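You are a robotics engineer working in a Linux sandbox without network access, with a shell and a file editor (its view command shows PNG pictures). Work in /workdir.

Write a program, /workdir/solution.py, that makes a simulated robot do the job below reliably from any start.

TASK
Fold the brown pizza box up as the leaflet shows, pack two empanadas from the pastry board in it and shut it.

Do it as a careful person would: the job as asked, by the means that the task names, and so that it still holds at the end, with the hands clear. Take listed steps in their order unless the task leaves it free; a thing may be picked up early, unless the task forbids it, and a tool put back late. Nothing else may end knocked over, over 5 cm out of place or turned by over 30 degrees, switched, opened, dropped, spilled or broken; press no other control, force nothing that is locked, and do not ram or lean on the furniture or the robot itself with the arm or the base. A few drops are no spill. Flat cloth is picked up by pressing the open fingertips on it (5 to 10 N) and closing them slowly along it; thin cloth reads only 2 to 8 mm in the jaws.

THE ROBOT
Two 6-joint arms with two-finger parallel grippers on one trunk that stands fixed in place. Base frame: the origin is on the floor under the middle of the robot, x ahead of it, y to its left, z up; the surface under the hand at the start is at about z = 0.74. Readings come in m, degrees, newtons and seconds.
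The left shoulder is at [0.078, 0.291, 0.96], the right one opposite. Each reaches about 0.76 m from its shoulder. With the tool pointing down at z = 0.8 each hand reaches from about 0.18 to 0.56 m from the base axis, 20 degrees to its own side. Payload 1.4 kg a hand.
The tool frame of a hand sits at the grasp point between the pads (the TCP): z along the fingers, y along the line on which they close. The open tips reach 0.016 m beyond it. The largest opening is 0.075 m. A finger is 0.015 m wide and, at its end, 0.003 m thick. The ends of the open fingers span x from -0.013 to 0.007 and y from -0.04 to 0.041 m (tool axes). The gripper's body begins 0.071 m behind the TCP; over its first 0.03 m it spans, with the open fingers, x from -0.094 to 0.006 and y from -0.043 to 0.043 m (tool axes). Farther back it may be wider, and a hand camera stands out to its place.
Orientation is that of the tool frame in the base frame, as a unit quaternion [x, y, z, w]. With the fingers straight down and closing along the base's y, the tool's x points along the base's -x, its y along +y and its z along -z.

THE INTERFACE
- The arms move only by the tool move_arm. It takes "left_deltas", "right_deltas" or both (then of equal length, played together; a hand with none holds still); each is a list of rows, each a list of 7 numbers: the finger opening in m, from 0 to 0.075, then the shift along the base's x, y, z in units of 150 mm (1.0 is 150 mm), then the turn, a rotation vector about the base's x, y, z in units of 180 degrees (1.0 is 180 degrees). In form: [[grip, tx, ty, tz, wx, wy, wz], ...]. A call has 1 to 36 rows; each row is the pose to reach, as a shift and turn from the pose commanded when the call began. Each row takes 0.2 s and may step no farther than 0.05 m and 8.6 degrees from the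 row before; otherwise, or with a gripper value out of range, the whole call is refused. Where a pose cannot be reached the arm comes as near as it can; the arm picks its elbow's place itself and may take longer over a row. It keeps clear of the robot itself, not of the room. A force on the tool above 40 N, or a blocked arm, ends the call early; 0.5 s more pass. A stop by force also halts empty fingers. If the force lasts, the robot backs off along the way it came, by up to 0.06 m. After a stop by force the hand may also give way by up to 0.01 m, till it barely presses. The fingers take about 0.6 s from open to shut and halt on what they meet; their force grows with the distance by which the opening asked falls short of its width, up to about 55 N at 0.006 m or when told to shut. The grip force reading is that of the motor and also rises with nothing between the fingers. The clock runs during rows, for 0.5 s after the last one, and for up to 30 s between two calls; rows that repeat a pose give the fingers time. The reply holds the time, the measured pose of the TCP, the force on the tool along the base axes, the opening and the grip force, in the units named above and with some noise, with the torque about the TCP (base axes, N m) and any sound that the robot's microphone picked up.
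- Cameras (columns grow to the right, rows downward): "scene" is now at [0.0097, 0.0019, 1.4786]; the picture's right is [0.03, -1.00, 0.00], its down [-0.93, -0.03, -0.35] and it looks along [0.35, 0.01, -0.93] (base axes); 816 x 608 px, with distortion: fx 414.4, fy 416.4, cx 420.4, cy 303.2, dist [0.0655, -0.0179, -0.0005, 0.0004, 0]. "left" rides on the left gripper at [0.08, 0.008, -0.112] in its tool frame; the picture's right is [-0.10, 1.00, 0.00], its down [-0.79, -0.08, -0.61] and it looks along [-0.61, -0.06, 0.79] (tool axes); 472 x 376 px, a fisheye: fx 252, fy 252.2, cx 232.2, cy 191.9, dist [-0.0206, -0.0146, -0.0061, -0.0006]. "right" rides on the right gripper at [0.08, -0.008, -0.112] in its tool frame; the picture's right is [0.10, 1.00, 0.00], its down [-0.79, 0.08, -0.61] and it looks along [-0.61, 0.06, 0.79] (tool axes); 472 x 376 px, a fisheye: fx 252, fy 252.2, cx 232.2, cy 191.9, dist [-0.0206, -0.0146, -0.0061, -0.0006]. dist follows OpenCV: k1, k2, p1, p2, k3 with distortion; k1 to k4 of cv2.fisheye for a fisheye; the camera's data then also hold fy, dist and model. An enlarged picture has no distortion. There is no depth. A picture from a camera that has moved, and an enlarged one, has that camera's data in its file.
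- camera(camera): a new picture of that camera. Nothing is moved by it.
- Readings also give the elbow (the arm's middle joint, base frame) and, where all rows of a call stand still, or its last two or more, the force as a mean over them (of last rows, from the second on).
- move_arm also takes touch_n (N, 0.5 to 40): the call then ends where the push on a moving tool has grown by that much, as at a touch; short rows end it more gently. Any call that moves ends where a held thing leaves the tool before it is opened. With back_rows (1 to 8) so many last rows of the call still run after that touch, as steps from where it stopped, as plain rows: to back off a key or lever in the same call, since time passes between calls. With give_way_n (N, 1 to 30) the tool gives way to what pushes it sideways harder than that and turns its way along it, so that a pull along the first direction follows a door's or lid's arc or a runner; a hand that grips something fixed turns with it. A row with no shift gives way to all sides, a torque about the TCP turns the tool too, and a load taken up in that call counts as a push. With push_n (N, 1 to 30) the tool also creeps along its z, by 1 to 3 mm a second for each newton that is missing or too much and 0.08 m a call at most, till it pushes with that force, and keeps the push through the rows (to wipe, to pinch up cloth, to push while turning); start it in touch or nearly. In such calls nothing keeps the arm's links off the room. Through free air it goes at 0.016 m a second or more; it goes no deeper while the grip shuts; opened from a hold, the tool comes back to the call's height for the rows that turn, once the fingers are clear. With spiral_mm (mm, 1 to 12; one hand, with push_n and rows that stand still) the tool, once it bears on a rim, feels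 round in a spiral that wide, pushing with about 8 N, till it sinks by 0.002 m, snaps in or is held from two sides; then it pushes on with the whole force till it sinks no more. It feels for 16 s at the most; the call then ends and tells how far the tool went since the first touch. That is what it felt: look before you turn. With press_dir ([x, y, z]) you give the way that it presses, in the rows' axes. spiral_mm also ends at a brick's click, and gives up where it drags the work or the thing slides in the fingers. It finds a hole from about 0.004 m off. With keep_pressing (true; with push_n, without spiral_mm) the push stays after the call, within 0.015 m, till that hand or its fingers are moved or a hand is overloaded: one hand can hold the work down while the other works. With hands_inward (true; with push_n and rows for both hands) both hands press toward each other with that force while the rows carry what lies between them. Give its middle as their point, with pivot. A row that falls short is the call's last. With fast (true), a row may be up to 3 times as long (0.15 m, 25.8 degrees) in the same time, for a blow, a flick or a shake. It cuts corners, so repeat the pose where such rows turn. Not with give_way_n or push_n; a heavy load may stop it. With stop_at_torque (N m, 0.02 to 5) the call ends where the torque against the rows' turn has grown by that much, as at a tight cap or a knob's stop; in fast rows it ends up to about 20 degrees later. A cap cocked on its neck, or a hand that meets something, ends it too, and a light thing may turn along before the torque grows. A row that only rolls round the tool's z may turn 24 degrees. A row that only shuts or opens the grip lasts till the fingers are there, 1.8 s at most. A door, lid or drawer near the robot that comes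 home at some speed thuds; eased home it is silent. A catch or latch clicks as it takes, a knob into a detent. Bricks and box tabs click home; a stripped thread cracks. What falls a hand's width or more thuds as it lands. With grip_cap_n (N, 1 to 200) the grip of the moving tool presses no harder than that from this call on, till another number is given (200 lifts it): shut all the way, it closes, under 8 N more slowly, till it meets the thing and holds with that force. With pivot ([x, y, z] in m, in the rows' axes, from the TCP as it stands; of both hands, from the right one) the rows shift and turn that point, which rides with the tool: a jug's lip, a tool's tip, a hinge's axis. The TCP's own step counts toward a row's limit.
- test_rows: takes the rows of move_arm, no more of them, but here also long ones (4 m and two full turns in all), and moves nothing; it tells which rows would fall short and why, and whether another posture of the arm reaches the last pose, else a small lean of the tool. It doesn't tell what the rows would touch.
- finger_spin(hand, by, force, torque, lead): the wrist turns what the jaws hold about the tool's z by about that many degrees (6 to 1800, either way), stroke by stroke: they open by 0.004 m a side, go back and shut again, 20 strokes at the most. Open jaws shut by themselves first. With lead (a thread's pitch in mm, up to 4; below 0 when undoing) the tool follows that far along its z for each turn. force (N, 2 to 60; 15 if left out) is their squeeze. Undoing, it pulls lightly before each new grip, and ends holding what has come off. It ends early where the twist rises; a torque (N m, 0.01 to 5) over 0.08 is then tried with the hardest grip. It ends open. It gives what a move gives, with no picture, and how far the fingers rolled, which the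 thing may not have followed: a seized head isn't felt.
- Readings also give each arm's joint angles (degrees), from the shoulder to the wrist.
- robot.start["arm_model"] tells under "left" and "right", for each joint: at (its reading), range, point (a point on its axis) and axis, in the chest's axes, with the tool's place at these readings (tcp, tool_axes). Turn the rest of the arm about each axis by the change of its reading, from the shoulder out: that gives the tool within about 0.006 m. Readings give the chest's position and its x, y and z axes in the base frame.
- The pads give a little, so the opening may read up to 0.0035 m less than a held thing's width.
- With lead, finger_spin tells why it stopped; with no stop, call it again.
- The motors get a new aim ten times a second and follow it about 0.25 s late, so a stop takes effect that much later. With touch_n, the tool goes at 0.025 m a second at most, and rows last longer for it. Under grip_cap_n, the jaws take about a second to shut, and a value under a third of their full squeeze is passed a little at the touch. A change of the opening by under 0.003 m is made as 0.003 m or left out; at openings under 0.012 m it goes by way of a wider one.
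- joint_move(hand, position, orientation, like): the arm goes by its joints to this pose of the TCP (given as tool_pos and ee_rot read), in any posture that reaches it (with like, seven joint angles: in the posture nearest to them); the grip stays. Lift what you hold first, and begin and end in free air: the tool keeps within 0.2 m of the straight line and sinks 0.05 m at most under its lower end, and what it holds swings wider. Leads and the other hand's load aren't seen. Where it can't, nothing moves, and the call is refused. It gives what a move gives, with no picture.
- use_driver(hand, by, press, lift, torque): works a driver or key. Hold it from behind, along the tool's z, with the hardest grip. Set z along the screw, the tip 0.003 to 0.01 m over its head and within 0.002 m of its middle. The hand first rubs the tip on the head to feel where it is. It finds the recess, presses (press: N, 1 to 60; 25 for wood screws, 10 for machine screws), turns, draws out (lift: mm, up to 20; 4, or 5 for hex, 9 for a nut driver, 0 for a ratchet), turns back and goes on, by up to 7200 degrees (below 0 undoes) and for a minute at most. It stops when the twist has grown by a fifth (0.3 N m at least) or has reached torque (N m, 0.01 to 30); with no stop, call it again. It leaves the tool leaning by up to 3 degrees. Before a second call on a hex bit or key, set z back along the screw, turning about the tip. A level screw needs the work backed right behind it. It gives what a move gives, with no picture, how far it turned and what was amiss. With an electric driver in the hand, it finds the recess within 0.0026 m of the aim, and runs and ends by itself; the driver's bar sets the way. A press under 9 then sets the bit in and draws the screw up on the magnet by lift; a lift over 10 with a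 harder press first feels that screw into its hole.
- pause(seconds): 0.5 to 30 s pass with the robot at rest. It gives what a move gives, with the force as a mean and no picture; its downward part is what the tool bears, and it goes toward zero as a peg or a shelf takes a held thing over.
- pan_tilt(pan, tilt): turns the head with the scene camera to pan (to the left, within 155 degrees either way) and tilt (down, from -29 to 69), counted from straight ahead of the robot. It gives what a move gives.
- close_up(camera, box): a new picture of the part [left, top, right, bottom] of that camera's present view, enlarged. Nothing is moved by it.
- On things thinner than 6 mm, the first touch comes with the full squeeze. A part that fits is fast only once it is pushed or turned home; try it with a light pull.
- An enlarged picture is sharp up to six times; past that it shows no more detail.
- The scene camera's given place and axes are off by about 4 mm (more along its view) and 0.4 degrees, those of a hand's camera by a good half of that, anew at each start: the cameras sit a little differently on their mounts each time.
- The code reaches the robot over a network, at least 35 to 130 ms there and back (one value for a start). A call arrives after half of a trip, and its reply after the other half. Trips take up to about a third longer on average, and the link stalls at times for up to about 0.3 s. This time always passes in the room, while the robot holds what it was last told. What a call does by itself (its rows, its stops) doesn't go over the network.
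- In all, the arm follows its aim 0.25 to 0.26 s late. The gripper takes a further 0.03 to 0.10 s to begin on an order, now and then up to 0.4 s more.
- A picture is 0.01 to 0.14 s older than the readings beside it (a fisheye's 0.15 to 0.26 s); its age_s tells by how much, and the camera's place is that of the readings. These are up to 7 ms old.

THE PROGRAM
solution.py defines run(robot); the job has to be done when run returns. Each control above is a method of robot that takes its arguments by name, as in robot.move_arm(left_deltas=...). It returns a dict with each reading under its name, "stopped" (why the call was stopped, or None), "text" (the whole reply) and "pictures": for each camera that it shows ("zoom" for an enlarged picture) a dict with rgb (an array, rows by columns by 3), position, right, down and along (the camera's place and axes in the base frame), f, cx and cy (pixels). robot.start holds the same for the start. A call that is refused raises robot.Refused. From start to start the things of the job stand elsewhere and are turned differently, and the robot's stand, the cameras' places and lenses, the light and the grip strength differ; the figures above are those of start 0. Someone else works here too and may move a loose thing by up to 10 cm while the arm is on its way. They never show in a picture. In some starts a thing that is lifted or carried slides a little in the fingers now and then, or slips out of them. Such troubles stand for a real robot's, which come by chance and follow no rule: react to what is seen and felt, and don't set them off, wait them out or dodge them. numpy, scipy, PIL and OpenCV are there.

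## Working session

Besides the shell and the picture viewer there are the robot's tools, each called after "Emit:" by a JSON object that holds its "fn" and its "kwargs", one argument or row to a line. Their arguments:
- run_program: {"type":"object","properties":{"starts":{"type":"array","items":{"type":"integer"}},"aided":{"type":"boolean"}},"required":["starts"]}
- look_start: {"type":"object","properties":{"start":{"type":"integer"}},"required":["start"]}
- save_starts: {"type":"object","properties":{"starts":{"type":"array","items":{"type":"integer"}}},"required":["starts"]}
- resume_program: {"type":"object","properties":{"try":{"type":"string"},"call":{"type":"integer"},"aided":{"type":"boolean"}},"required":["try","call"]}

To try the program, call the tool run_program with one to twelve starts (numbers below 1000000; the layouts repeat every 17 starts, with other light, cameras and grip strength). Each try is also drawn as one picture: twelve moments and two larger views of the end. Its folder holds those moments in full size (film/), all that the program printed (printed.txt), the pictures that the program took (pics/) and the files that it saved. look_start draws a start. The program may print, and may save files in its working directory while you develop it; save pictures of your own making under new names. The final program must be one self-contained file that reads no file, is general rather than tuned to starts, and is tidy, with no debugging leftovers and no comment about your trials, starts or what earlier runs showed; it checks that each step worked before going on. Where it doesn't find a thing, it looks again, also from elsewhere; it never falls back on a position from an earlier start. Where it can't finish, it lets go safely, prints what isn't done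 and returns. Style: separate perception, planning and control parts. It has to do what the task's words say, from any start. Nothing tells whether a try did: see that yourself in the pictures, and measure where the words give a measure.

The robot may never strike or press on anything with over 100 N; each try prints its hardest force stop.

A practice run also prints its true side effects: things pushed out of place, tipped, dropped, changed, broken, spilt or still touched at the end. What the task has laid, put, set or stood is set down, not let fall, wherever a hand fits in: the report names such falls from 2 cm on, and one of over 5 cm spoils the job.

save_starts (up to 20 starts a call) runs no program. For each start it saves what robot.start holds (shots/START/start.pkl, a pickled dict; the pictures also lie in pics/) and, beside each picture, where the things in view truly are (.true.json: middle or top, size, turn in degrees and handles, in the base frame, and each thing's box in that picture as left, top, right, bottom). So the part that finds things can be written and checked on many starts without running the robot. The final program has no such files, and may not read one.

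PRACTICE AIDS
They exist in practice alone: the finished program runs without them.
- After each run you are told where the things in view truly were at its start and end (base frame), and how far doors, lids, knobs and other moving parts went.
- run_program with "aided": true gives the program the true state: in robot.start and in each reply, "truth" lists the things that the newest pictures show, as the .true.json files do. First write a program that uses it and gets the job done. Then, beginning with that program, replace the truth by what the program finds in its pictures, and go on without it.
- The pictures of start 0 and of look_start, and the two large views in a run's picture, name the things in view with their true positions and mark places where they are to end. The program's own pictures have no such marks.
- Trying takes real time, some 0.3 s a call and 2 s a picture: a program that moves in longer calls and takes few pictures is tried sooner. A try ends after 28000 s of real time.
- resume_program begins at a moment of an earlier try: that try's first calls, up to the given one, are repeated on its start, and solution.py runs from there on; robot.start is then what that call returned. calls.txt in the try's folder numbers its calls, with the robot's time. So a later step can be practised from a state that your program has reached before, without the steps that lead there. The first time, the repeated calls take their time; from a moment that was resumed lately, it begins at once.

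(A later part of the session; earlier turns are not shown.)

```bash
cd /workdir; sed -n '/^class LidPush/,$p' src/e_strokes.py; sed -n '/^class FirstLift/,/^class Sweep/p' src/e_strokes.py; cat dev/sub.py
```

```text
class LidPush(Stroke):
    """The shut fingers lead the lid over by its edge, hold it ajar close to its crease, and press it home.

    Its `swing` is the lid's angle to the table: 0 flat open, 180 shut.
    """

    touches = ("lid", "flap")
    AJAR, NEAR, OVERLAP = 156, 55, 26

    def on(self, swing, along=None, force=(0, 0), rows=0, off=0, up=0):
        first = self.box.swing
        wall = np.interp(swing, (first, max(first + 20, 90)), (self.box.angles["back wall"], 90))
        lid, finger = np.array([cos_sin(swing), cos_sin(max(swing, 90 - self.lean[1]))])
        v, z = ((HALF_V, CARD / 2 + up) + WALL * np.array(cos_sin(wall)) + 3 * np.array(cos_sin(swing - 90))
                + (along * lid if along else LID_LENGTH * lid - self.OVERLAP * finger)
                + off * np.array(cos_sin(max(swing - 90, 0))))
        return self.at((0, v, z), force=(0, *force), rows=rows, folds={"back wall": wall, "lid": swing - wall})

    def holding(self, swing, press, against=0, rows=3):
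        return self.on(swing, self.NEAR, (-0.5 - against, -press), rows)

    def keys(self):
        first = self.box.swing
        return [self.on(first, off=30, up=45), self.on(first, off=22), self.on(max(first, 90), force=(-1, 0)),
                self.on(152, force=(-1, -2)), self.holding(self.AJAR, 3, 2), self.holding(180, 16, 2)]

    def run(self, bot, tuck):
        if self.box.swing < 168:
            self.lead_over(bot)
            tuck.push_in(bot, self, self.hold_ajar(bot))
        else:
            self.go(bot, self.holding(self.AJAR, 0, rows=0))
        self.go(bot, self.holding(178, 12, 1, 4), self.holding(180, 16, 2, 4), self.holding(180, 16, 2))
        self.go(bot, self.holding(180, 0, rows=4), self.holding(170, 0), self.on(170, self.NEAR, up=50))

    def lead_over(self, bot):
        first = self.box.swing
        self.go(bot, self.on(first, off=22))
        self.go(bot, *(self.on(swing, force=(-0.9, -np.interp(swing, (90, 125), (0, 1.3))), rows=2 + (swing > 90))
                       for swing in np.arange(first, 130, 12)), self.on(max(first, 130), force=(-0.9, -1.3), rows=2))
        for press in (1.3, 3, 5):
            self.go(bot, self.on(150, force=(-0.9, -press), rows=7))
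            if self.where(bot)[2] < 118:
                return
        raise WingCaught("a wing is caught on a side")

    def hold_ajar(self, bot):
        """Returns the press that holds the lid there."""
        press, height = 1.5, WALL + 1.5 * CARD + self.NEAR * cos_sin(self.AJAR)[1]
        self.go(bot, self.holding(self.AJAR, press, -1, 10))
        for _ in range(2):
            press = np.clip(press + 0.4 * (self.where(bot)[2] - height), -2, 5)
            self.go(bot, self.holding(self.AJAR, press))
        return press


class Tuck(Stroke):
    """The shut fingers stand before the box, so that it cannot slide; then they guide the lid's flap in."""

    touches = (*FrontWall.touches, "flap")

    def on(self, v, z, force=0, rows=0, back=0):
        return self.at((0, v, z), force=(0, force, 0), rows=rows, tilt=(0, -back))

    def hover(self):
        return self.on(-110, 85, back=15)

    def keys(self):
        return [*[self.on(-82, 32, back=15)] * 4, self.on(-58, 54, 4), self.on(-62, 64, 3.3)]

    def run(self, bot):
        self.go(bot, self.on(-98, 34, back=15), self.on(-82, 32, back=15))
        bot.settle(self.hand, 1)

    def push_in(self, bot, lid, press):
        def both(v, z, force, swing, press):
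            bot.move({self.hand: [self.on(v + slid(), z, force, 4)], lid.hand: [lid.holding(swing, press, 0.55 * force, 4)]})
            note_move(bot, self)
            note_move(bot, lid)

        def slid():
            return max(0, lid.where(bot)[1] - anchor)

        anchor = lid.where(bot)[1]
        edge = self.box.folded({"back wall": 90, "lid": lid.AJAR - 90}).corners()["flap"][2]
        top = max(self.box.local(edge)[2] - 20, 54)
        self.go(bot, self.on(-94, 40, back=15), self.on(-97, top))
        bot.settle(self.hand, 1)
        note_tuck(self)
        for v, share, force in ((-80, 0.1, 0.8), (-68, 0.6, 2), (-58, 1, 3), (-58, 1, 4), (-58, 1, 5)):
            if force <= 3 or self.where(bot)[1] - slid() < -62:
                both(v, top + share * (54 - top), force, lid.AJAR, press + share)
        # The flap drags the fingers down. They are kept just inside the wall till its edge has passed, then drawn out.
        z = 54
        for height, force, swing, press in ((43, 3.3, 160, 3), (44, 3.3, 165, 5), (45, 3.3, 170, 8), (46, 3.3, 173, 11),
                                            (47, 3.3, 175, 13), (50, 4, 175, 13), (50, 5.5, 175, 13), (50, 7, 175, 13)):
            z = min(z + np.clip(height - self.where(bot)[2], -9, 6), 80)
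            both(-62, z, force, swing, press)
            if swing >= 170 and self.where(bot)[2] > 50:
                break
        self.go(bot, self.on(-76, 72, rows=4), self.on(-110, 75))
class FirstLift(Pinch):
    """Takes a flat flap by its edge and rolls the hand, so that the flap stays a little off the table."""

    PRESS, SPAN = 27, 64

    def keys(self):
        inset = 69 - self.length
        return [self.pressing(inset, 70, 0, WIDEST), self.pressing(inset - 11, CARD, -3, WIDEST, force=self.PRESS),
                self.pressing(inset - 11, CARD, 26, WIDEST, force=self.PRESS)]

    def run(self, bot):
        inset, span = 69 - self.length, self.SPAN
        self.go(bot, self.pressing(inset, 10 + self.length * cos_sin(self.angle)[1], -2.5, WIDEST))
        bot.settle(self.hand, 2)
        # Pressing lightly, the inner finger draws the card up to the outer one, which stands on the table.
        self.go(bot, self.pressing(inset, CARD, -2.5, WIDEST, 2), self.pressing(inset, CARD, -2.5, WIDEST, 3, 12, share=5),
                self.pressing(inset - WIDEST + span, CARD, -2.7, span, 3, 12, share=5))
        inset, press = self.take_bearings(bot, self.angle), self.bearable(bot, self.PRESS)
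        self.go(bot, self.pressing(inset, CARD, -2.7, span, 4, press, share=5),
                self.pressing(inset, CARD, -2.7, span, 5, press, SHUT, 5), self.pressing(inset, CARD, -1, span, 2, press, SHUT),
                cap=8)
        if bot.arms[self.hand].opening < self.length + 5:
            raise Setback("the fingers missed the edge")
        inset, aims = self.take_bearings(bot, self.angle), []
        top = max(angle for angle in range(20, 51) if self.roll_for(inset, angle) <= 26)
        for angle in np.linspace(3, top, 6):
            roll = self.roll_for(inset, angle)
            aims.append(self.pressing(inset, CARD, roll, self.opening_for(inset, angle, roll), 1, press - roll / 9, SHUT))
        self.go(bot, *aims, cap=0.85 * press)
        self.go(bot, self.pressing(inset, CARD, roll, WIDEST, 3, 16),
                self.pressing(inset, CARD, 0.6 * roll, WIDEST, 2, 10), self.pressing(inset, 9, 0.3 * roll, WIDEST, 2),
                self.pressing(inset, 70, 0, WIDEST), cap=NO_CAP)


class Curl(Pinch):
    """Bends a lifted flap further; a wing is then laid right over, so that it stays square."""

    PRESS = 26

    @property
    def inset(self):
        return min(42, 68 - self.underside(0, self.angle, self.length)[0])

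    def keys(self):
        return [self.pressing(self.inset, 70, 0, WIDEST),
                *(self.pressing(self.inset, CARD, roll, WIDEST, force=self.PRESS) for roll in (-2, 25))]

    def run(self, bot):
        inset, edge = self.inset, self.underside(0, self.angle, self.length)[1]
        self.go(bot, self.pressing(inset, edge + 14, -2, WIDEST))
        bot.settle(self.hand)
        self.go(bot, *(self.pressing(inset, z, -2, WIDEST, rows, force)
                       for z, rows, force in ((8, 4, 0), (1, 2, 0), (1, 2, 2), (CARD, 2, 12))))
        press = self.bearable(bot, self.PRESS)
        self.go(bot, self.pressing(inset, CARD, -2, WIDEST, 2, press))
        if self.angle < 60:
            self.go(bot, self.pressing(inset, CARD, -2, WIDEST, 1, press, 50),
                    self.pressing(inset, CARD, 0, 69, 7, press, 50), cap=5)
            inset = self.take_bearings(bot, self.angle + 6)
            top, aims = max(angle for angle in range(10, 97) if self.roll_for(inset, angle, edge + 1) < 25), []
            for angle in np.linspace(self.angle + 6, top, 7)[1:]:
                roll = self.roll_for(inset, angle, edge + 1)
                opening = self.opening_for(inset, angle, roll)
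                aims.append(self.pressing(inset, CARD, roll, opening, 2, press, opening - 4))
            self.go(bot, *aims, cap=7)
            if top < 82 or self.panel == "flap":
                self.go(bot, self.pressing(inset, CARD, roll, 72, 3, press),
                        self.pressing(inset, CARD, 10, WIDEST, 2, press / 2), self.pressing(inset, 12, 0, WIDEST, 2),
                        self.pressing(inset, 75, 0, WIDEST), cap=NO_CAP)
                return
        else:
            self.go(bot, self.pressing(inset, CARD, 22, 62, 5, press))
        self.lay_over(bot, inset, press)

    def lay_over(self, bot, inset, press):
        aims = []
        for angle in (110, 125, 140, 155, 176):
            x, z = self.underside(inset, angle, 21)
            roll = min(22, np.degrees(atan2(z, x)))
            opening = self.opening_for(inset, angle, roll)
            aims.append(self.pressing(inset, CARD, roll, opening, 3, press))
        self.go(bot, *aims, cap=10)
        aims = []
        for angle in (160, 135, 120, 105, 90, 72):      # let back gently, or it springs too far
            x, z = self.underside(0, angle, 25 if aims else 21)
            aims.append(self.across(x, z + CARD, opening=34 if aims else opening, finger=self.outward, rows=3,
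                                    tilt=-5 * self.outward))
        self.go(bot, *aims)
        self.rise(bot, 55, cap=NO_CAP)


class Sweep(FlapStroke):
def sub(p,a,b,n=1):
    p={'A':'a_base','B':'b_perception','K':'c_kinematics','C':'d_control','Y':'d_eyes','S':'e_strokes','P':'f_planning','G':'g_job'}.get(p,p)
    p=p if '/' in p else f'/workdir/src/{p}.py'
    s=open(p).read(); assert s.count(a)>=1,(p,a); assert n!=1 or s.count(a)==1,(p,a,s.count(a)); open(p,'w').write(s.replace(a,b))
def between(p,a,b,new):
    p={'A':'a_base','B':'b_perception','K':'c_kinematics','C':'d_control','Y':'d_eyes','S':'e_strokes','P':'f_planning','G':'g_job'}.get(p,p)
    p=p if '/' in p else f'/workdir/src/{p}.py'
    s=open(p).read(); assert s.count(a)==1,(a,s.count(a)); i=s.index(a); j=s.index(b,i+1) if b else len(s); open(p,'w').write(s[:i]+new+s[j:])
```

```bash
cd /workdir; sed -n '/^class FrontWall/,/^class RaiseLid/p' src/e_strokes.py; grep -nE "SETBACK|STOP|^==|step|look" runs/103_start118/log.txt | tail -60 | cut -c1-220
```

```text
class FrontWall(Stroke):
    """Rolls the front wall up and the inner wall over it, and presses its tabs into their slots."""

    touches = ("front wall", "wall top", "inner wall")
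    INNER = np.array([0, 1])
    MIDDLE = -73        # of the finished wall
    SPAN = 91           # from the floor's crease to the free edge
    GRIP = 16           # how high the fingertips pinch the doubled wall

    def on(self, v, z, opening=0, force=(0, 0), rows=0):
        return self.at((0, v, z), opening, self.INNER, (0, *force), rows)

    def astride(self, z, opening, rows=0):
        return self.at((0, self.MIDDLE, z), opening, rows=rows)

    def pinching(self, z, rows, press=0, roll=0, opening=10, torque=0):
        """Rolled, the inner fingertip takes the inner wall's foot out to the slots and down."""
        return self.at((0, self.MIDDLE + 5, z), opening + 0.5 * roll, self.INNER, (0, -1.5, -press), rows, (0, roll), SHUT,
                       torque=(-torque, 0, 0))

    def under_edge(self, angle, inward, onward, under):
        c, s = cos_sin(angle)
        return self.on(-HALF_V - self.SPAN * c, self.SPAN * s - under, 0,
                       (inward * c + onward * s, onward * c - inward * s), 2)

    def behind(self, wall, push, opening=0, roll=0, up=0, off=0, rows=3):
        """The outer finger behind the top of a wall that leans out."""
        c, s = cos_sin(wall)
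        return self.at((0, -HALF_V - WALL * c - 2 - off, WALL * s + up), opening, -self.INNER, (0, push, 0), rows, (0, roll))

    def over(self, angle, opening, force, pull=0, radius=31):
        """The inner finger on the inner wall, which is curled by `angle`; a pull bends the wall's top first."""
        (c, s), (half_c, half_s) = cos_sin(angle), cos_sin(angle / 2)
        v, z = WALL_TOP * half_s + radius * s - 3 * c, WALL + WALL_TOP * half_c + radius * c + 2 * s
        return self.on(v - HALF_V, z + CARD / 2, opening, (force * c + pull * s, pull * c - force * s), 3)

    def edge(self):
        return self.box.local(self.box.corners()["inner wall"][2:].mean(0))[1:]

    def keys(self):
        wall, *curls = (self.box.angles[name] for name in self.touches)
        v = min(self.box.local(self.box.corners()[name])[:, 1].min() for name in self.touches) - 15
        first = ([self.on(v, 0), self.over(0, 0, 4)] if wall + sum(curls) < 60
                 else [self.behind(angle, 4, 40, -26, -11) for angle in (wall, 90)])
        return [self.on(v, max(85, self.edge()[1] + 25)), *first, self.over(105, 52, 5), self.astride(14, 34),
                self.pinching(self.GRIP, 0, 18, 17, torque=900), self.astride(90, WIDEST)]

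    def run(self, bot):
        wall, *curls = (self.box.angles[name] for name in self.touches)
        if wall + sum(curls) < 60:
            self.raise_by_edge(bot)
            self.roll_over(bot, 0)
        elif wall < 80 or sum(curls) < 160:
            self.raise_again(bot, wall, sum(curls))
        else:
            self.go(bot, self.astride(70, 46), self.astride(27, 46))
        clicks = bot.clicks + 2
        for attempt, squeeze in enumerate((30, 52, 52)):
            if attempt or not 10 < self.where(bot)[2] < 24:
                self.slide_down(bot)
            self.seat_tabs(bot, clicks, squeeze)
            if bot.clicks >= clicks:
                break
        self.go(bot, self.astride(20, 44, 3), self.astride(90, 44))

    def raise_by_edge(self, bot):
        v, z = self.edge()
        reached, z = np.degrees(atan2(z, -HALF_V - v)), max(z - 12, 0)
        self.go(bot, self.on(v - 14, z + 9))
        bot.settle(self.hand, 1)
        self.go(bot, self.on(v - 14, z, 0, (0, -1.5), 3), self.on(v - 3, z, 0, (2.5, -1.5), 3),
                self.on(v - 3, z, 0, (5 if reached < 15 else 2, 0), 3))
        if reached < 15 and self.where(bot)[1] > v + 15:
            raise Setback("the fingers slid over the edge")
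        for part in (((10, 5, 1.2, 6), (18, 5, 1.2, 6), (27, 4, 1.2, 6)), ((38, 3, 1.6, 7), (50, 2, 1.6, 9))):
            if part[-1][0] > reached + 3:
                self.go(bot, *(self.under_edge(*row) for row in part if row[0] > reached + 3))
                if self.where(bot)[1] > 9 - HALF_V - self.SPAN * cos_sin(part[-1][0])[0]:
                    raise Setback("the fingers slipped off the wall")
        self.go(bot, *(self.under_edge(angle, 1, 2, 12) for angle in (62, 74, 86)))

    def raise_again(self, bot, wall, curl):
        """An inner wall that is well curled gives no hold: one finger raises the wall, then the other comes down."""
        hand = (40, -26, -11) if curl > 70 else (0, 0, 0)
        start = self.behind(wall, 0, *hand, off=12 + max(0, 42 * cos_sin(wall + curl)[0]), rows=0)
        self.go(bot, replace(start, tcp=start.tcp + 45 * Z), start)
        if curl > 70:
            self.go(bot, *(self.behind(angle, 4, *hand) for angle in np.linspace(wall, 90, 4)))
            self.go(bot, self.behind(90, 3.5, 31, -12, -13, rows=5), self.behind(90, 2, 30, 0, -19, rows=5))
        else:
            self.go(bot, *(self.behind(angle, 3, up=(angle - wall) / 6) for angle in np.linspace(wall, 90, 4)))
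            self.go(bot, self.over(curl + 10, 0, 3, 1, 12), self.over(curl + 25, 10, 3.4, 0.8, 22))
            self.roll_over(bot, curl + 30)

    def roll_over(self, bot, curl):
        """A wall that leans in swings the ears under the inner wall; easing it outward lets them back."""
        for row in ((20, 0, 3.5), (45, 20, 3.4, 0.2, 28), (68, 40, 3.7, -0.5, 28), (78, 46, 3.7, -1.5, 26),
                    (90, 52, 4.1, 0.5, 28), (105, 52, 4.4, 1.8, 29), (122, 46, 4.6, 1.3, 31)):
            if row[0] > curl:
                self.go(bot, self.over(*row))
        for pull in (-2.5, -4, None):
            if self.where(bot)[2] < 43:
                break
            if pull is None:
                raise Setback("the inner wall does not go down")
            self.go(bot, self.over(85, 46, 2, pull, 26), self.over(105, 46, 4.4, pull / 2, 28), self.over(122, 46, 4.6))
        self.go(bot, self.over(140, 36, 4.7, 0.7, 33), self.over(160, 26, 4, 0, 35))

    def slide_down(self, bot):
        """Takes the doubled wall lightly near its top and slides down to where it is to be pinched."""
        self.go(bot, self.astride(24, 24), speed=40)
        self.go(bot, self.pinching(24, 10), cap=7)
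        for press in (4, 8, 13, 18):
            if self.where(bot)[2] > self.GRIP + 7:
                self.go(bot, self.pinching(self.GRIP + 4, 3, press))

    def seat_tabs(self, bot, clicks, squeeze):
        """Rolls a step past the clicks; the grip is eased before the hand rolls back, or it would draw the tabs out."""
        z, arm = self.GRIP, bot.arms[self.hand]
        for cap in (squeeze, max(squeeze, 45)):
            self.go(bot, self.pinching(z, 3, -1, opening=14), self.pinching(z, 5, -1), cap=cap)
            if arm.opening < 10.5:
                break
        if arm.opening < 5:
            raise Setback("the wall is not between the fingers")
        rolled = 0
        with suppress(NoWay):
            for roll, press in ((5, 3), (9, 12), (13, 18), (17, 22), (21, 24), (25, 24)):
                seated = bot.clicks >= clicks
                self.go(bot, self.pinching(z, 3, press, roll, torque=30 * squeeze))
                rolled = roll
                if seated:
                    break
        self.go(bot, self.pinching(z, 3, 6, rolled, torque=30 * squeeze))
        self.go(bot, self.pinching(z, 4, 3, 0.7 * rolled), cap=6)
        self.go(bot, self.astride(z, 20, 5), self.astride(z, 34, 4))


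class RaiseLid(Stroke):
170:425 545s SETBACK fold the front wall over and click its tabs in the right hand cannot reach
200:489 627s SETBACK fold the front wall over and click its tabs in the fingers slipped off the wall
210:516 661s STOP stopped in row 2 (right hand): the force on the tool passed its limit at 52 N (the readings are from after the stop); the commanded pose is now the measured one
211:516 661s SETBACK fold the front wall over and click its tabs in stopped in row 2 (right hand): the force on the tool passed its limit at 52 N (the readings are from after the stop); the commanded pose is now the meas
262:614 758s STOP stopped in row 5 (right hand): the held thing left the tool; the commanded pose is now the measured one
276:642 780s STOP stopped in row 5 (right hand): the held thing left the tool; the commanded pose is now the measured one
```

```bash
cd /workdir; sed -n '160,300p' runs/103_start118/log.txt | grep -vE "^\S+ \S+ +(move|at) " | cut -c1-230 | grep -E "====|---|STEP|look|glance|STOP|SETBACK|sound|click|strokes" | tail -50; sed -n '255,300p' runs/103_start118/log.txt | cut -c1-200
```

```text
412 526s STEP fold the front wall over and click its tabs in box [376.  153.   -4.4] FBE=90 FFE=90 FS=82 NBE=90 NFE=86 NS=82 TRUE FBE=89 FFE=88 FS=81 NBE=88 NFE=85 NS=82 |375,157,-4
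412 526s strokes (FirstLift(right, 180, [-10.   0.]),)
425 545s SETBACK fold the front wall over and click its tabs in the right hand cannot reach
431 552s STEP fold the front wall over and click its tabs in box [376.  149.5  -4.3] FBE=90 FFE=90 FS=82 IW=0 NBE=90 NFE=86 NS=82 WT=2 TRUE FBE=89 FFE=88 FS=81 NBE=88 NFE=85 NS=82 WT=1 |375,153,-4
431 552s strokes (FirstLift(left, 180, [-10.   0.]),)
451 581s STEP fold the front wall over and click its tabs in box [375.8 151.   -4.1] FBE=90 FFE=90 FS=82 NBE=90 NFE=86 NS=82 WT=0 TRUE FBE=89 FFE=88 FS=81 NBE=88 NFE=85 NS=82 |375,155,-4
451 581s strokes (FirstLift(left, 180, [-0.  0.]),)
471 608s STEP fold the front wall over and click its tabs in box [376.8 149.   -4.5] FBE=90 FFE=90 FS=82 W=1 NBE=90 NFE=86 NS=82 TRUE FBE=89 FFE=88 FS=82 NBE=88 NFE=85 NS=82 |376,153,-4
471 608s strokes (FrontWall(right, 180, [-25.   0.]), Hold(left, 135, [ 0. 25.]))
489 627s SETBACK fold the front wall over and click its tabs in the fingers slipped off the wall
499 639s STEP fold the front wall over and click its tabs in box [376.8 149.   -4.5] FBE=90 FFE=90 FS=82 W=1 IW=0 NBE=90 NFE=86 NS=82 WT=2 TRUE FBE=89 FFE=88 FS=82 NBE=88 NFE=85 NS=82 |376,153,-4
499 639s strokes (FirstLift(right, 180, [-10.   0.]),)
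516 661s STOP stopped in row 2 (right hand): the force on the tool passed its limit at 52 N (the readings are from after the stop); the commanded pose is now the measured one
516 661s SETBACK fold the front wall over and click its tabs in stopped in row 2 (right hand): the force on the tool passed its limit at 52 N (the readings are from after the stop); the commanded pose is now the measured one
522 667s STEP fold the front wall over and click its tabs in box [379.5 152.8  -3.9] FBE=90 FFE=90 FS=82 W=0 IW=2 NBE=90 NFE=86 NS=82 WT=4 TRUE FBE=89 FFE=88 FS=82 IW=4 NBE=88 NFE=85 NS=82 WT=1 |379,157,-4
522 667s strokes (FirstLift(right, 180, [-20.   0.]),)
538 693s STEP fold the front wall over and click its tabs in box [379.5 150.2  -4.1] FBE=90 FFE=90 FS=82 W=1 IW=4 NBE=90 NFE=86 NS=82 WT=4 TRUE FBE=89 FFE=88 FS=82 IW=7 NBE=88 NFE=85 NS=82 WT=2 |379,154,-4
538 693s strokes (FrontWall(right, 180, [-25.   0.]), Hold(left, 180, [ 0. 10.]))
614 758s STOP stopped in row 5 (right hand): the held thing left the tool; the commanded pose is now the measured one
642 780s STOP stopped in row 5 (right hand): the held thing left the tool; the commanded pose is now the measured one
657 798s STEP fold the front wall over and click its tabs in box [379.5 150.2  -4. ] FBE=88 FFE=88 FS=90 W=90 IW=114 NBE=88 NFE=88 NS=90 WT=76 TRUE FBE=89 FFE=90 FS=89 W=89 IW=98 NBE=88 NFE=90 NS=89 WT=81 |379,154,-4
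657 798s strokes (FrontWall(right, 180, [-25.   0.]), Hold(left, 180, [ 0. 10.]))
600 748s    FrontWall r tip [  0.4 -72.4  18.6] goal [  0 -73  16] F [ 0 -2  1] R9 o8 roll-0 WT=59 |379,154,-4
602 749s    FrontWall r tip [ -0.2 -71.   24.9] goal [  0 -74  17] F [ 0 -2 -3] R8 o9 roll4 BW=2 IW=119 WT=60 |379,154,-4 tilt2.0
604 750s    FrontWall r tip [  0.  -71.5  19. ] goal [  0 -75  17] F [  0  -2 -12] R16 o11 roll8 IW=112 NS=88 WT=68 |379,154,-4
606 752s    FrontWall r tip [ -1.1 -71.6  18. ] goal [  0 -76  18] F [  0  -2 -18] R20 o12 roll11 FS=88 IW=106 WT=75 |379,154,-4
608 753s    FrontWall r tip [ -0.7 -71.   18.6] goal [  0 -77  19] F [  0  -2 -22] R25 o14 roll14 IW=101 WT=79 |379,154,-4
610 754s    FrontWall r tip [  0.5 -70.6  16.9] goal [  0 -78  20] F [  0  -2 -24] R25 o16 roll18  |379,154,-4
612 756s    FrontWall r tip [  2.3 -72.6  19. ] goal [  0 -78  20] F [ 0 -2 -6] R7 o16 roll18  |379,154,-4
614 758s STOP stopped in row 5 (right hand): the held thing left the tool; the commanded pose is now the measured one
616 759s    FrontWall r tip [  0.5 -75.2  16.4] goal [  1 -75  16] F [0 0 0] R1 o15 roll13 IW=102 WT=78 |379,154,-4
618 762s    FrontWall r tip [  0.5 -74.1  16.5] goal [  0 -73  16] F [0 0 0] R9 o34 roll-0 W=90 IW=103 WT=76 |379,154,-4
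620 763s    FrontWall r tip [  1.9 -72.1  27.5] goal [  0 -73  24] F [0 0 0] R4 o24 roll-0  |379,154,-4
622 765s    FrontWall r tip [  1.2 -71.7  28.5] goal [  0 -73  24] F [ 0 -2  0] R6 o10 roll-0  |379,154,-4
624 767s    FrontWall r tip [  0.  -72.2  23.1] goal [  0 -73  20] F [ 0 -2 -4] R11 o10 roll-0 IW=104 |379,154,-4
626 768s    FrontWall r tip [ -0.6 -72.3  14.8] goal [  0 -73  20] F [ 0 -2 -8] R10 o10 roll-1  |379,154,-4
628 770s    FrontWall r tip [  0.2 -72.9  14.7] goal [  0 -73  16] F [ 0 -2  1] R9 o9 roll-0 BW=1 IW=105 |379,154,-4 tilt1.0
630 771s    FrontWall r tip [  0.3 -71.7  20.7] goal [  0 -74  17] F [ 0 -2 -3] R6 o9 roll4 BW=3 W=91 |379,154,-4 tilt3.0
632 773s    FrontWall r tip [ -0.6 -71.2  17.3] goal [  0 -75  17] F [  0  -2 -12] R15 o10 roll8 BW=2 IW=103 WT=78 |379,154,-4 tilt2.0
634 774s    FrontWall r tip [ -1.  -71.1  13.3] goal [  0 -76  18] F [  0  -2 -18] R21 o14 roll11 IW=99 WT=82 |379,154,-4
636 775s    FrontWall r tip [ -1.3 -71.8  13.1] goal [  0 -77  19] F [  0  -2 -22] R23 o16 roll15 IW=98 NS=89 WT=83 |379,154,-4
638 777s    FrontWall r tip [  0.2 -70.6  13.4] goal [  0 -78  20] F [  0  -2 -24] R25 o18 roll18 FS=89 |379,154,-4
640 778s    FrontWall r tip [  0.9 -73.4  13.3] goal [  0 -78  20] F [ 0 -2 -6] R11 o18 roll18  |379,154,-4
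642 780s STOP stopped in row 5 (right hand): the held thing left the tool; the commanded pose is now the measured one
644 782s    FrontWall r tip [  0.1 -75.5  12.8] goal [  0 -76  13] F [0 0 0] R1 o16 roll13  |379,154,-4
646 784s    FrontWall r tip [  0.7 -75.1  16.7] goal [  0 -73  16] F [0 0 0] R9 o34 roll0 W=89 WT=81 |379,154,-4
648 786s    FrontWall r tip [  1.2 -75.7  91.8] goal [  0 -73  90] F [0 0 0] R4 o44 roll0  |379,154,-4
654 796s PIN right [-1.4 -1.   0.6]
655 797s PIN left [-0.2 -1.7 -2.1]
657 798s LOOK [379.5 150.2  -4. ] W:90/? WT:76/? IW:114/? err[ 0.5 -3.8 -0. ]
657 798s STEP fold the front wall over and click its tabs in box [379.5 150.2  -4. ] FBE=88 FFE=88 FS=90 W=90 IW=114 NBE=88 NFE=88 NS=90 WT=76 TRUE FBE=89 FFE=90 FS=89 W=89 IW=98 NBE=88 NFE=90 NS=89 W
657 798s strokes (FrontWall(right, 180, [-25.   0.]), Hold(left, 180, [ 0. 10.]))
660 802s GLANCE LEFT [378.4 151.1  -4.4]  err[-0.6 -2.9 -0.4]
662 804s    Hold l tip [ 2.3 94.7  3.3] goal [ 0 95  3] F [  0   0 -22] R25 o0  |379,154,-4
665 808s GLANCE RIGHT [381.9 151.6  -4. ]  err[ 2.9 -2.4 -0. ]
667 810s    FrontWall r tip [  1.7 -73.5  27.1] goal [  0 -73  27] F [0 0 0] R3 o46 roll0  |379,154,-4
669 812s    FrontWall r tip [  2.  -73.1  24.2] goal [  0 -73  24] F [0 0 0] R4 o24 roll0  |379,154,-4
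671 814s    FrontWall r tip [  1.7 -76.1  20. ] goal [  0 -73  24] F [ 0 -1  0] R4 o9 roll1 IW=100 |379,154,-4
673 817s    FrontWall r tip [  2.9 -75.7  19.9] goal [  0 -73  16] F [ 0 -1  1] R9 o9 roll1  |379,154,-4
675 818s    FrontWall r tip [  1.4 -75.2  21.1] goal [  0 -74  17] F [ 0 -1 -3] R11 o10 roll5 W=91 |379,154,-4 tilt1.0
677 820s    FrontWall r tip [  1.7 -74.8  19.5] goal [  0 -75  17] F [  0  -1 -12] R15 o12 roll9 IW=99 WT=82 |379,154,-4
679 822s    FrontWall r tip [  0.9 -73.9  19.7] goal [  0 -76  18] F [  0  -1 -18] R20 o13 roll12 IW=98 WT=83 |379,154,-4
681 824s    FrontWall r tip [  1.1 -74.9  19. ] goal [  0 -77  19] F [  0  -1 -22] R25 o15 roll15  |379,154,-4
683 826s    FrontWall r tip [  5.6 -73.2  20.2] goal [  0 -78  20] F [  0  -1 -24] R26 o17 roll18  |379,154,-4
685 827s    FrontWall r tip [  7.3 -74.8  20.6] goal [  0 -78  20] F [ 0 -1 -6] R9 o17 roll19  |379,154,-4
687 829s    FrontWall r tip [  2.2 -76.9  21.2] goal [  0 -76  18] F [ 0 -1 -3] R12 o14 roll13 IW=100 WT=81 |379,154,-4
689 831s    FrontWall r tip [  1.6 -73.   16.8] goal [  0 -73  16] F [0 0 0] R9 o34 roll-0 W=90 IW=100 WT=78 |379,154,-4
691 833s    FrontWall r tip [  1.7 -72.3  26.3] goal [  0 -73  24] F [0 0 0] R4 o24 roll-0  |379,154,-4
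```

```bash
cd /workdir; cat src/f_planning.py; sed -n '/^def fit_box/,/^def /p' src/b_perception.py
```

```text
# ---------------------------------------------------------------------------------------
# Planning: how to hold the hands, how to get them there, and where the box has to lie
# ---------------------------------------------------------------------------------------

def stances(cameras, leans_u, leans_v):
    """All (camera, lean, cost); the first value of each list is the best one."""
    return [(camera, (u, v), abs(camera - cameras[0]) / 60 + np.hypot(u - leans_u[0], v - leans_v[0]) / 20)
            for camera in cameras for u in leans_u for v in leans_v if np.hypot(u, v) <= 46]


def level_stances(cameras, leans):
    """Stances that keep both fingertips at one height: they lean toward the camera's side, or away."""
    return [(camera, lean * np.array(cos_sin(camera)), 0.3 * i + abs(lean - leans[0]) / 15)
            for i, camera in enumerate(cameras) for lean in leans]


def holders(hand, box, spots, force):
    sign = 1 if hand == "left" else -1
    cameras = (135, 90, 180, 240) if hand == "left" else (230, 120, 180, 270, 320)
    return [Hold(hand, box, camera, lean, cost + 0.3 * i, spot=spot, force=force) for i, spot in enumerate(spots)
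            for camera, lean, cost in stances(cameras, (0, -20, 15), (10 * sign, 25 * sign))]


class Planner:
    """`spare` is 1 when planning ahead, for a box that may yet end up a little off, and else 0."""

    IDEAL = np.array([385, 90, 8])
    PLACES = np.array(list(itertools.product(range(250, 500, 15), range(-30, 241, 30), range(-25, 56, 10))))
    PARK = {"left": (260, 450, 980), "right": (260, -450, 980)}

    def __init__(self, arms):
        self.arms, self.surroundings = arms, None

    def shapes(self, stroke, spare):
        """The arm at each of the stroke's keys, as it will be and as it is commanded; None if one won't do."""
        arm, keys = self.arms[stroke.hand], stroke.keys()
        aims, postures = [stroke.hover(), *keys] if type(stroke).hover is not Stroke.hover else keys, []
        for aim in aims:
            q = arm.chain.joints(aim.tcp, aim.axes)
            postures.append(q)
            if not (arm.allows(q, 4 + 2 * spare) and arm.allows(arm.pushing(q, aim.wrench), 2 + 2 * spare)):
                return None
        shapes = []
        for aim, q in zip(aims, postures):
            shape, asked = both = arm.shapes(q, aim.opening, aim.wrench)
            if (min(shape.trunk_gap + 8, asked.trunk_gap) < 8 * spare
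                    or not self.surroundings.clear_of(shape.hand, 8 + 6 * spare, stroke.at_food)
                    or not self.surroundings.on_table(shape.hand, 5 * spare)
                    or (aim.box or stroke.box).distance(shape.above_tips, stroke.touches) < stroke.clearance):
                return None
            shapes.append(both)
        return shapes[-len(keys):]

    def choose(self, teams, spare=0):
        """The cheapest strokes, one for each role of a team, that reach and keep clear of everything."""
        shapes = lru_cache(None)(lambda stroke: self.shapes(stroke, spare))
        teams = [team for team in teams if all(any(map(shapes, role)) for role in team)]
        choices = sorted((strokes for team in teams for strokes in itertools.product(*team)),
                         key=lambda strokes: sum(stroke.cost for stroke in strokes))
        best, widest = None, 10 + 4 * spare
        for strokes in itertools.islice((strokes for strokes in choices if all(map(shapes, strokes))), 400):
            if len(strokes) == 1:
                return strokes
            first, second = map(shapes, strokes)
            gap = np.inf
            for a, b in reversed(list(itertools.zip_longest(first, second, fillvalue=second[-1]))):
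                gap = min(gap, *(p.gap(q) for p, q in zip(a, b)))
                if gap < widest:
                    break
            if gap >= 18:
                return strokes
            if gap > widest:
                best, widest = strokes, gap
        return best

    def route(self, hand, aim, box):
        """Goals that take a hand, which is already clear of the box, to an aim."""
        arm, still = self.arms[hand], self.arms[other(hand)]
        still = still.shapes(*still.goal)
        start, end = arm.goal[0], arm.chain.joints(aim.tcp, aim.axes)
        if not arm.allows(end, 1.5):
            raise NoWay(f"the {hand} hand cannot reach")

        def moved(q, up=0, swing=0, back=0):
            linkage = arm.chain.linkage(q + swing * np.radians(25 if hand == "left" else -25) * np.eye(6)[0])
            return np.clip(arm.chain.joints(linkage.tcp + up * Z - back * X, linkage.axes),
                           *(arm.chain.limits + [0.1, -0.1]).T + arm.offsets)

        def room(q):
            shape, asked = arm.shapes(q, max(aim.opening, arm.opening))
            return np.array([min(shape.gap(still[0]), asked.gap(still[1])) - 20, box.distance(shape.hand) - 15,
                             min(shape.trunk_gap + 8, asked.trunk_gap),
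                             shape.hand[:, 2].min() - box.origin[2] - 55,
                             -9 * sum(not self.surroundings.clear_of(shape.hand, margin)
                                      for margin in (8, 4) if self.surroundings)])

        middle, needed, best = (start + end) / 2, np.minimum(np.minimum(room(start), room(end)), 0), (-np.inf, None)
        for vias in ([], [moved(middle, 70)], [moved(end, 60)], [moved(start, 80), moved(end, 80)], [moved(end, 0, 1)],
                     [moved(start, 0, 1), moved(end, 0, 1)], [moved(start, 80, 1), moved(end, 80, 1)],
                     [moved(start, 30, back=70)], [moved(end, 30, back=70)],
                     [moved(start, 80, back=90), moved(end, 80)], [moved(start, 80), moved(end, 80, back=90)],
                     [moved(start, 150), moved(end, 150)], [moved(start, 150, 1), moved(end, 150)]):
            path = []
            for a, b in zip([start, *vias], [*vias, end]):
                length = norm(arm.chain.linkage(b).tcp - arm.chain.linkage(a).tcp)
                rows = 1 + int(max(length / 36, np.abs(b - a).max() / 0.11))
                path += [a + t * (b - a) for t in (easing(rows) if b is end else np.arange(1, rows + 1) / rows)]
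            best = max(best, (min((room(q) - needed).min() for q in path), path), key=lambda pair: pair[0])
            if best[0] > -3:
                break
        note("route", hand, round(best[0]), len(best[1])) if best[0] <= -3 else None
        if best[0] < -10:
            raise NoWay(f"no free way for the {hand} hand")
        return [(q, aim.opening, NO_WRENCH) for q in best[1]]

    def lies_free(self, box, margin, overhang):
        """Whether the box's floor is on the known table, and all of the box clear of other things."""
        corners = box.corners()
        rim = np.vstack([np.linspace(c, np.roll(c, 1, 0), 8).reshape(-1, 3) for c in corners.values()])
        return (self.surroundings.on_table(corners["floor"], margin - overhang)
                and self.surroundings.clear_of(rim, margin))

    def way(self, box, goal):
        """The strokes that move the box to the goal."""
        (x, y, yaw), (goal_x, goal_y, goal_yaw) = box.place, goal.place
        for via in ([], [box.placed(goal_x, goal_y, yaw)], [box.placed(x, y, goal_yaw)], [box.placed(x, goal_y, yaw)]):
            way = [box, *via, goal]
            if all(self.lies_free(box.placed(*a.place + t * (b.place - a.place)), 0, overhang=25)
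                   for a, b in zip(way, way[1:]) for t in (0.25, 0.5, 0.75, 1)):
                strokes = self.choose(self.movers(box, way[1:]))
                if strokes:
                    return strokes
        return None

    def movers(self, box, way):
        """A wall that stands is a handle; else two hands press on panels that lie flat."""
        tows = []
        if box.angles["inner wall"] > 80:
            tows += [Tow("right", box, *stance, way=way, spot=(0, FrontWall.MIDDLE), touches=FrontWall.touches)
                     for stance in level_stances((180,), (10, 0, 22, 32))]
        for side, sign in SIDES.items():
            sag = 90 - box.angles[side + " side"]
            if sag < 22:
                tows += [Tow(hand, box, camera, lean + (sign * sag, 0), cost + 1, way=way,
                             spot=(sign * (HALF_U + 0.4 * sag), 0), touches=(side + " side",))
                         for hand, cameras in zip(HANDS, ((90, 270), (270, 90)))
                         for camera, lean, cost in level_stances(cameras, (0, 12, 25, -10))]
        teams = [(tows,)]
        for i, spots in enumerate([(170, -145), (170, -98), (98, -98), (160, -30), (35, -98), (200, 20)]):
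            if (spots[0] < HALF_V or box.angles["back wall"] < 6) and (spots[1] > -HALF_V or box.angles["front wall"] < 6):
                teams.append([[Drag(hand, box, camera, lean, cost + 3 + i / 3, way=way, spot=(0, v), partner=(0, partner),
                                    shoulder=self.arms[hand].chain.base)
                               for camera, lean, cost in stances(180 - sign * np.array([90, 45, 0]), (0, 15),
                                                                 sign * np.array([15, 30]))]
                              for hand, sign, v, partner in zip(HANDS, (1, -1), spots, spots[::-1])])
        return teams

    def relocation(self, box, needs):
        """The strokes that bring the box to where the longest run of the coming needs can be met.

        A need is a function that gives the teams for a box, and the creases' angles at that time.
        """
        weights = np.array([1, 0.7, 2.5])
        costs = (np.linalg.norm((self.PLACES - self.IDEAL) * weights, axis=1)
                 + 0.4 * np.linalg.norm((self.PLACES - box.place) * weights, axis=1))
        for spare, overhang, shortest in ((1, 0, 10), (0, 25, 10), (0, 25, 0)):
            best, most, patience = None, 0, 120
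            for place in self.PLACES[np.argsort(costs)]:
                goal = box.placed(*place)

                def met(index):
                    teams, angles = needs[index]
                    state = goal.folded(angles)
                    return self.lies_free(state, 8 + 6 * spare, overhang) and self.choose(teams(state), spare)

                if box.way_to(goal) < shortest or not self.lies_free(goal, 8, overhang):
                    continue
                strokes = all(map(met, range(most, -1, -1))) and self.way(box, goal)
                if strokes:
                    best, most = strokes, next((i for i in range(most + 1, len(needs)) if not met(i)), len(needs))
                patience -= bool(best)
                if most == len(needs) or not patience:
                    break
            if best:
                note("relocation", best, best[0].way[-1].place, "spare", spare, "serves", most, "of", len(needs))
                return best
        return None
def fit_box(matches, box, ranges=None):
    """Adjusts the box's place, and the creases in `ranges` within their (least, most), to the views."""
    ranges = ranges or {}
    names = list(ranges)
    start = np.r_[box.place, [np.clip(box.angles[name], *ranges[name]) for name in names]]
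    low, high = np.array([(-np.inf, np.inf)] * 3 + [ranges[name] for name in names], float).T
    spread = np.r_[10, 10, 5, (high - low)[3:] / 4]

    def state(x):
        return box.placed(*x[:3]).folded(dict(zip(names, x[3:])))

    def score(x):
        return sum(match.score(state(x)) for match in matches) - 5 * (((x - start) / spread) ** 2).sum()

    def climb(x, value, moves):
        for move in moves:
            for sign in (1, -1):
                while True:
                    trial = np.clip(x + sign * move, low, high)
                    gain = score(trial) - value
                    if gain <= 0:
                        break
                    x, value = trial, value + gain
        return x, value

    units = np.diag(np.r_[1, 1, 0.4, np.full(len(names), 2.0)])
    swings = [units[2] + np.radians(0.4) * 100 * np.r_[box.axes[:2, 0], np.zeros(len(start) - 2)]]
    swings += [units[3 + i] - units[3 + names.index(PANELS[name].parent)]
               for i, name in enumerate(names) if PANELS[name].parent in names]
    moves = np.vstack([units, swings])
    x, value = start, score(start)
    for scale in (4, 2, 1, 1, 0.5, 0.25):
        x, value = climb(x, value, scale * moves)
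        for i in range(3, len(x)) if scale in (4, 2) else ():
            for angle in np.arange(low[i], high[i], 5):
                trial = np.where(np.arange(len(x)) == i, angle, x)
                x, value = max((x, value), (trial, score(trial)), key=lambda pair: pair[1])
    return state(x)


def outline_samples(box, nearest, step):
```

```bash
cd /workdir; cat dev/env.py; cat dev/fl.py | head -40
```

```text
import sys,os,pickle,json,time,numpy as np
sys.path.insert(0,'/workdir/dev'); import build
os.makedirs('/tmp/env',exist_ok=True); os.chdir('/tmp/env')
exec(compile(build.dev(dict(views=False)),'solution.py','exec'))
def start_of(st): return pickle.load(open(f'/workdir/shots/{st}/start.pkl','rb'))
class Free:
    def clear_of(s,*a): return True
    def on_table(s,*a): return True
def all_needs():
    needs,angles=[],{}
    for step in make_steps():
        needs+=[(step.what[:26]+f' {i}',step.teams,{**angles,**stage}) for i,stage in enumerate(step.stages)]
        angles={**angles,**step.result}
    return needs
def why(P,stroke,spare):
    arm,keys=P.arms[stroke.hand],stroke.keys(); out=[]
    aims=[stroke.hover(),*keys] if type(stroke).hover is not Stroke.hover else keys
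    for i,aim in enumerate(aims):
        q=arm.chain.joints(aim.tcp,aim.axes); qp=arm.pushing(q,aim.wrench)
        for tag,qq,m in (('q',q,4+2*spare),('qp',qp,2+2*spare)):
            room=np.degrees(np.minimum(qq-arm.chain.limits[:,0],arm.chain.limits[:,1]-qq))
            if room.min()<m: out.append(f'k{i}:{tag}j{room.argmin()}={room.min():.0f}')
        sh=Shape(arm.chain.linkage(q),aim.opening); sp=Shape(arm.chain.linkage(qp),aim.opening)
        if min(sh.trunk_gap,sp.trunk_gap)<8*spare: out.append(f'k{i}:shelf={min(sh.trunk_gap,sp.trunk_gap):.0f}')
        if not P.surroundings.clear_of(sh.hand,8+6*spare,stroke.at_food): out.append(f'k{i}:things')
        if not P.surroundings.on_table(sh.hand,5*spare): out.append(f'k{i}:offtable')
        b=aim.box or stroke.box
        if b.distance(sh.above_tips,stroke.touches)<0.8:
            out.append(f'k{i}:card '+','.join(f'{n}={b.distance(sh.above_tips,[m for m in PANELS if m!=n]):.1f}' for n in PANELS if n not in stroke.touches and b.distance(sh.above_tips,[m for m in PANELS if m!=n])<0.8))
    return out
def explain(P,teams,spare,n=3):
    for team in teams:
        ok=[]
        for role in team:
            role=sorted(role,key=lambda s:s.cost); good=[s for s in role if P.shapes(s,spare)]; ok.append(good)
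            print('    role',type(role[0]).__name__,role[0].hand,len(good),'of',len(role))
            if not good:
                for s in role[:n]: print('       ',s,why(P,s,spare))
        if len(ok)==2 and all(ok):
            res=[]
            for a in ok[0][:8]:
                for b in ok[1][:8]:
                    f,s=P.shapes(a,spare),P.shapes(b,spare)
                    g=[round(min(p.gap(q) for p,q in zip(x,y))) for x,y in itertools.zip_longest(f,s,fillvalue=s[-1])]; res.append((min(g),g,a,b))
            print('       best gap',max(res,key=lambda r:r[0]))
import glob
from PIL import Image, ImageDraw
def load_view(path):
    d=_load(path); v=d['view']; run=os.path.dirname(os.path.dirname(path))
    calls=[int(l.split()[0]) for l in open(run+'/calls.txt') if 'camera' in l or 'close_up' in l]
    fs=sorted((f for f in glob.glob(f"{run}/pics/*.png") if '/000_' not in f),key=lambda f:int(os.path.basename(f).split('_')[0]))
    v.rgb=np.array(Image.open(fs[calls.index(d['n'])]).convert('RGB')) if v.rgb is None else cv2.imdecode(v.rgb,1)
    bits,shape=v.hidden; v.hidden=np.unpackbits(bits)[:shape[0]*shape[1]].reshape(shape); return d
def views(pattern,tag=''):
    for p in sorted(glob.glob(f'/workdir/runs/{pattern}/views/*.pkl')):
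        d=_load(p)
        if d['tag'].startswith(tag): d=load_view(p); d['path']=p; d['name']=p.split('/')[3][4:]+':'+str(d['n']); yield d
def bright(rgb):
    a=rgb.astype(float); g=min(2.5,max(1,235/np.percentile(a,99))); return (255*np.clip(a*g/255,0,1)**0.85).astype('u1')
def overlay(view,box,colour=(0,255,0),img=None,k=1):
    if img is None:
        img=bright(view.rgb); img[view.hidden>0]=img[view.hidden>0]*0.7+(0,0,60); img=cv2.resize(img,None,fx=k,fy=k,interpolation=cv2.INTER_CUBIC)
    for c in box.corners().values():
        rim=np.vstack([np.linspace(a,b,5) for a,b in zip(c,np.roll(c,-1,0))])
        cv2.polylines(img,[np.round(((view.project(rim)+.5)*k-.5)*8).astype(np.int32)],True,colour,1,cv2.LINE_AA,shift=3)
    return img
def sheet(imgs,cols,W,path='/workdir/pics/s.png'):
    H=int(W*imgs[0][1].shape[0]/imgs[0][1].shape[1]); S=Image.new('RGB',(W*cols,H*((len(imgs)+cols-1)//cols)))
    for i,(name,im) in enumerate(imgs):
        im=Image.fromarray(np.ascontiguousarray(im)); k=min(W/im.width,H/im.height); im=im.resize((int(im.width*k),int(im.height*k)),Image.LANCZOS)
        ImageDraw.Draw(im).text((3,3),str(name),fill='yellow'); S.paste(im,(i%cols*W,i//cols*H))
    S.save(path)
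import glob,re,sys,collections
T=collections.defaultdict(list)
for pat in sys.argv[1:]:
  for f in sorted(glob.glob(f'/workdir/runs/{pat}/log.txt')):
    L=open(f).read().splitlines()
    for i,l in enumerate(L):
        if ' STEP ' in l: step=l.split('STEP ')[1].split(' box')[0][-22:]
        if 'strokes (FirstLift' in l:
            m=re.search(r'FirstLift\((\w+), (\d+), \[(.*?)\]',l); lean=max((float(x) for x in m[3].split()),key=abs); Rs=[];res='';op=''
            for k in L[i+1:]:
                if ' STEP ' in k: break
                if 'FirstLift' in k and re.search(r'F \[ *0 +0 -(2\d|1[5-9])',k): Rs.append(re.search(r' R(\d+)',k)[1])
                if 'SETBACK' in k: res+='STOP' if 'force' in k else 'X'
                if ' LOOK ' in k: res+=' '+'/'.join(re.findall(r':-?\d+/(-?\d+|\?)',k)[:1]) if 'front' not in step and 'tabs' not in step else ''
            if 'tabs' in step: res+=' '+str(sum(int(x) for x in re.findall(r'\b(?:IW|WT)=(\d+)',k.split('TRUE')[-1])))
            T[step,m[1],m[2],lean].append('>'.join(Rs)+res)
for k in sorted(T): print(*k,len(T[k]),' | '.join(T[k][:22]))
```

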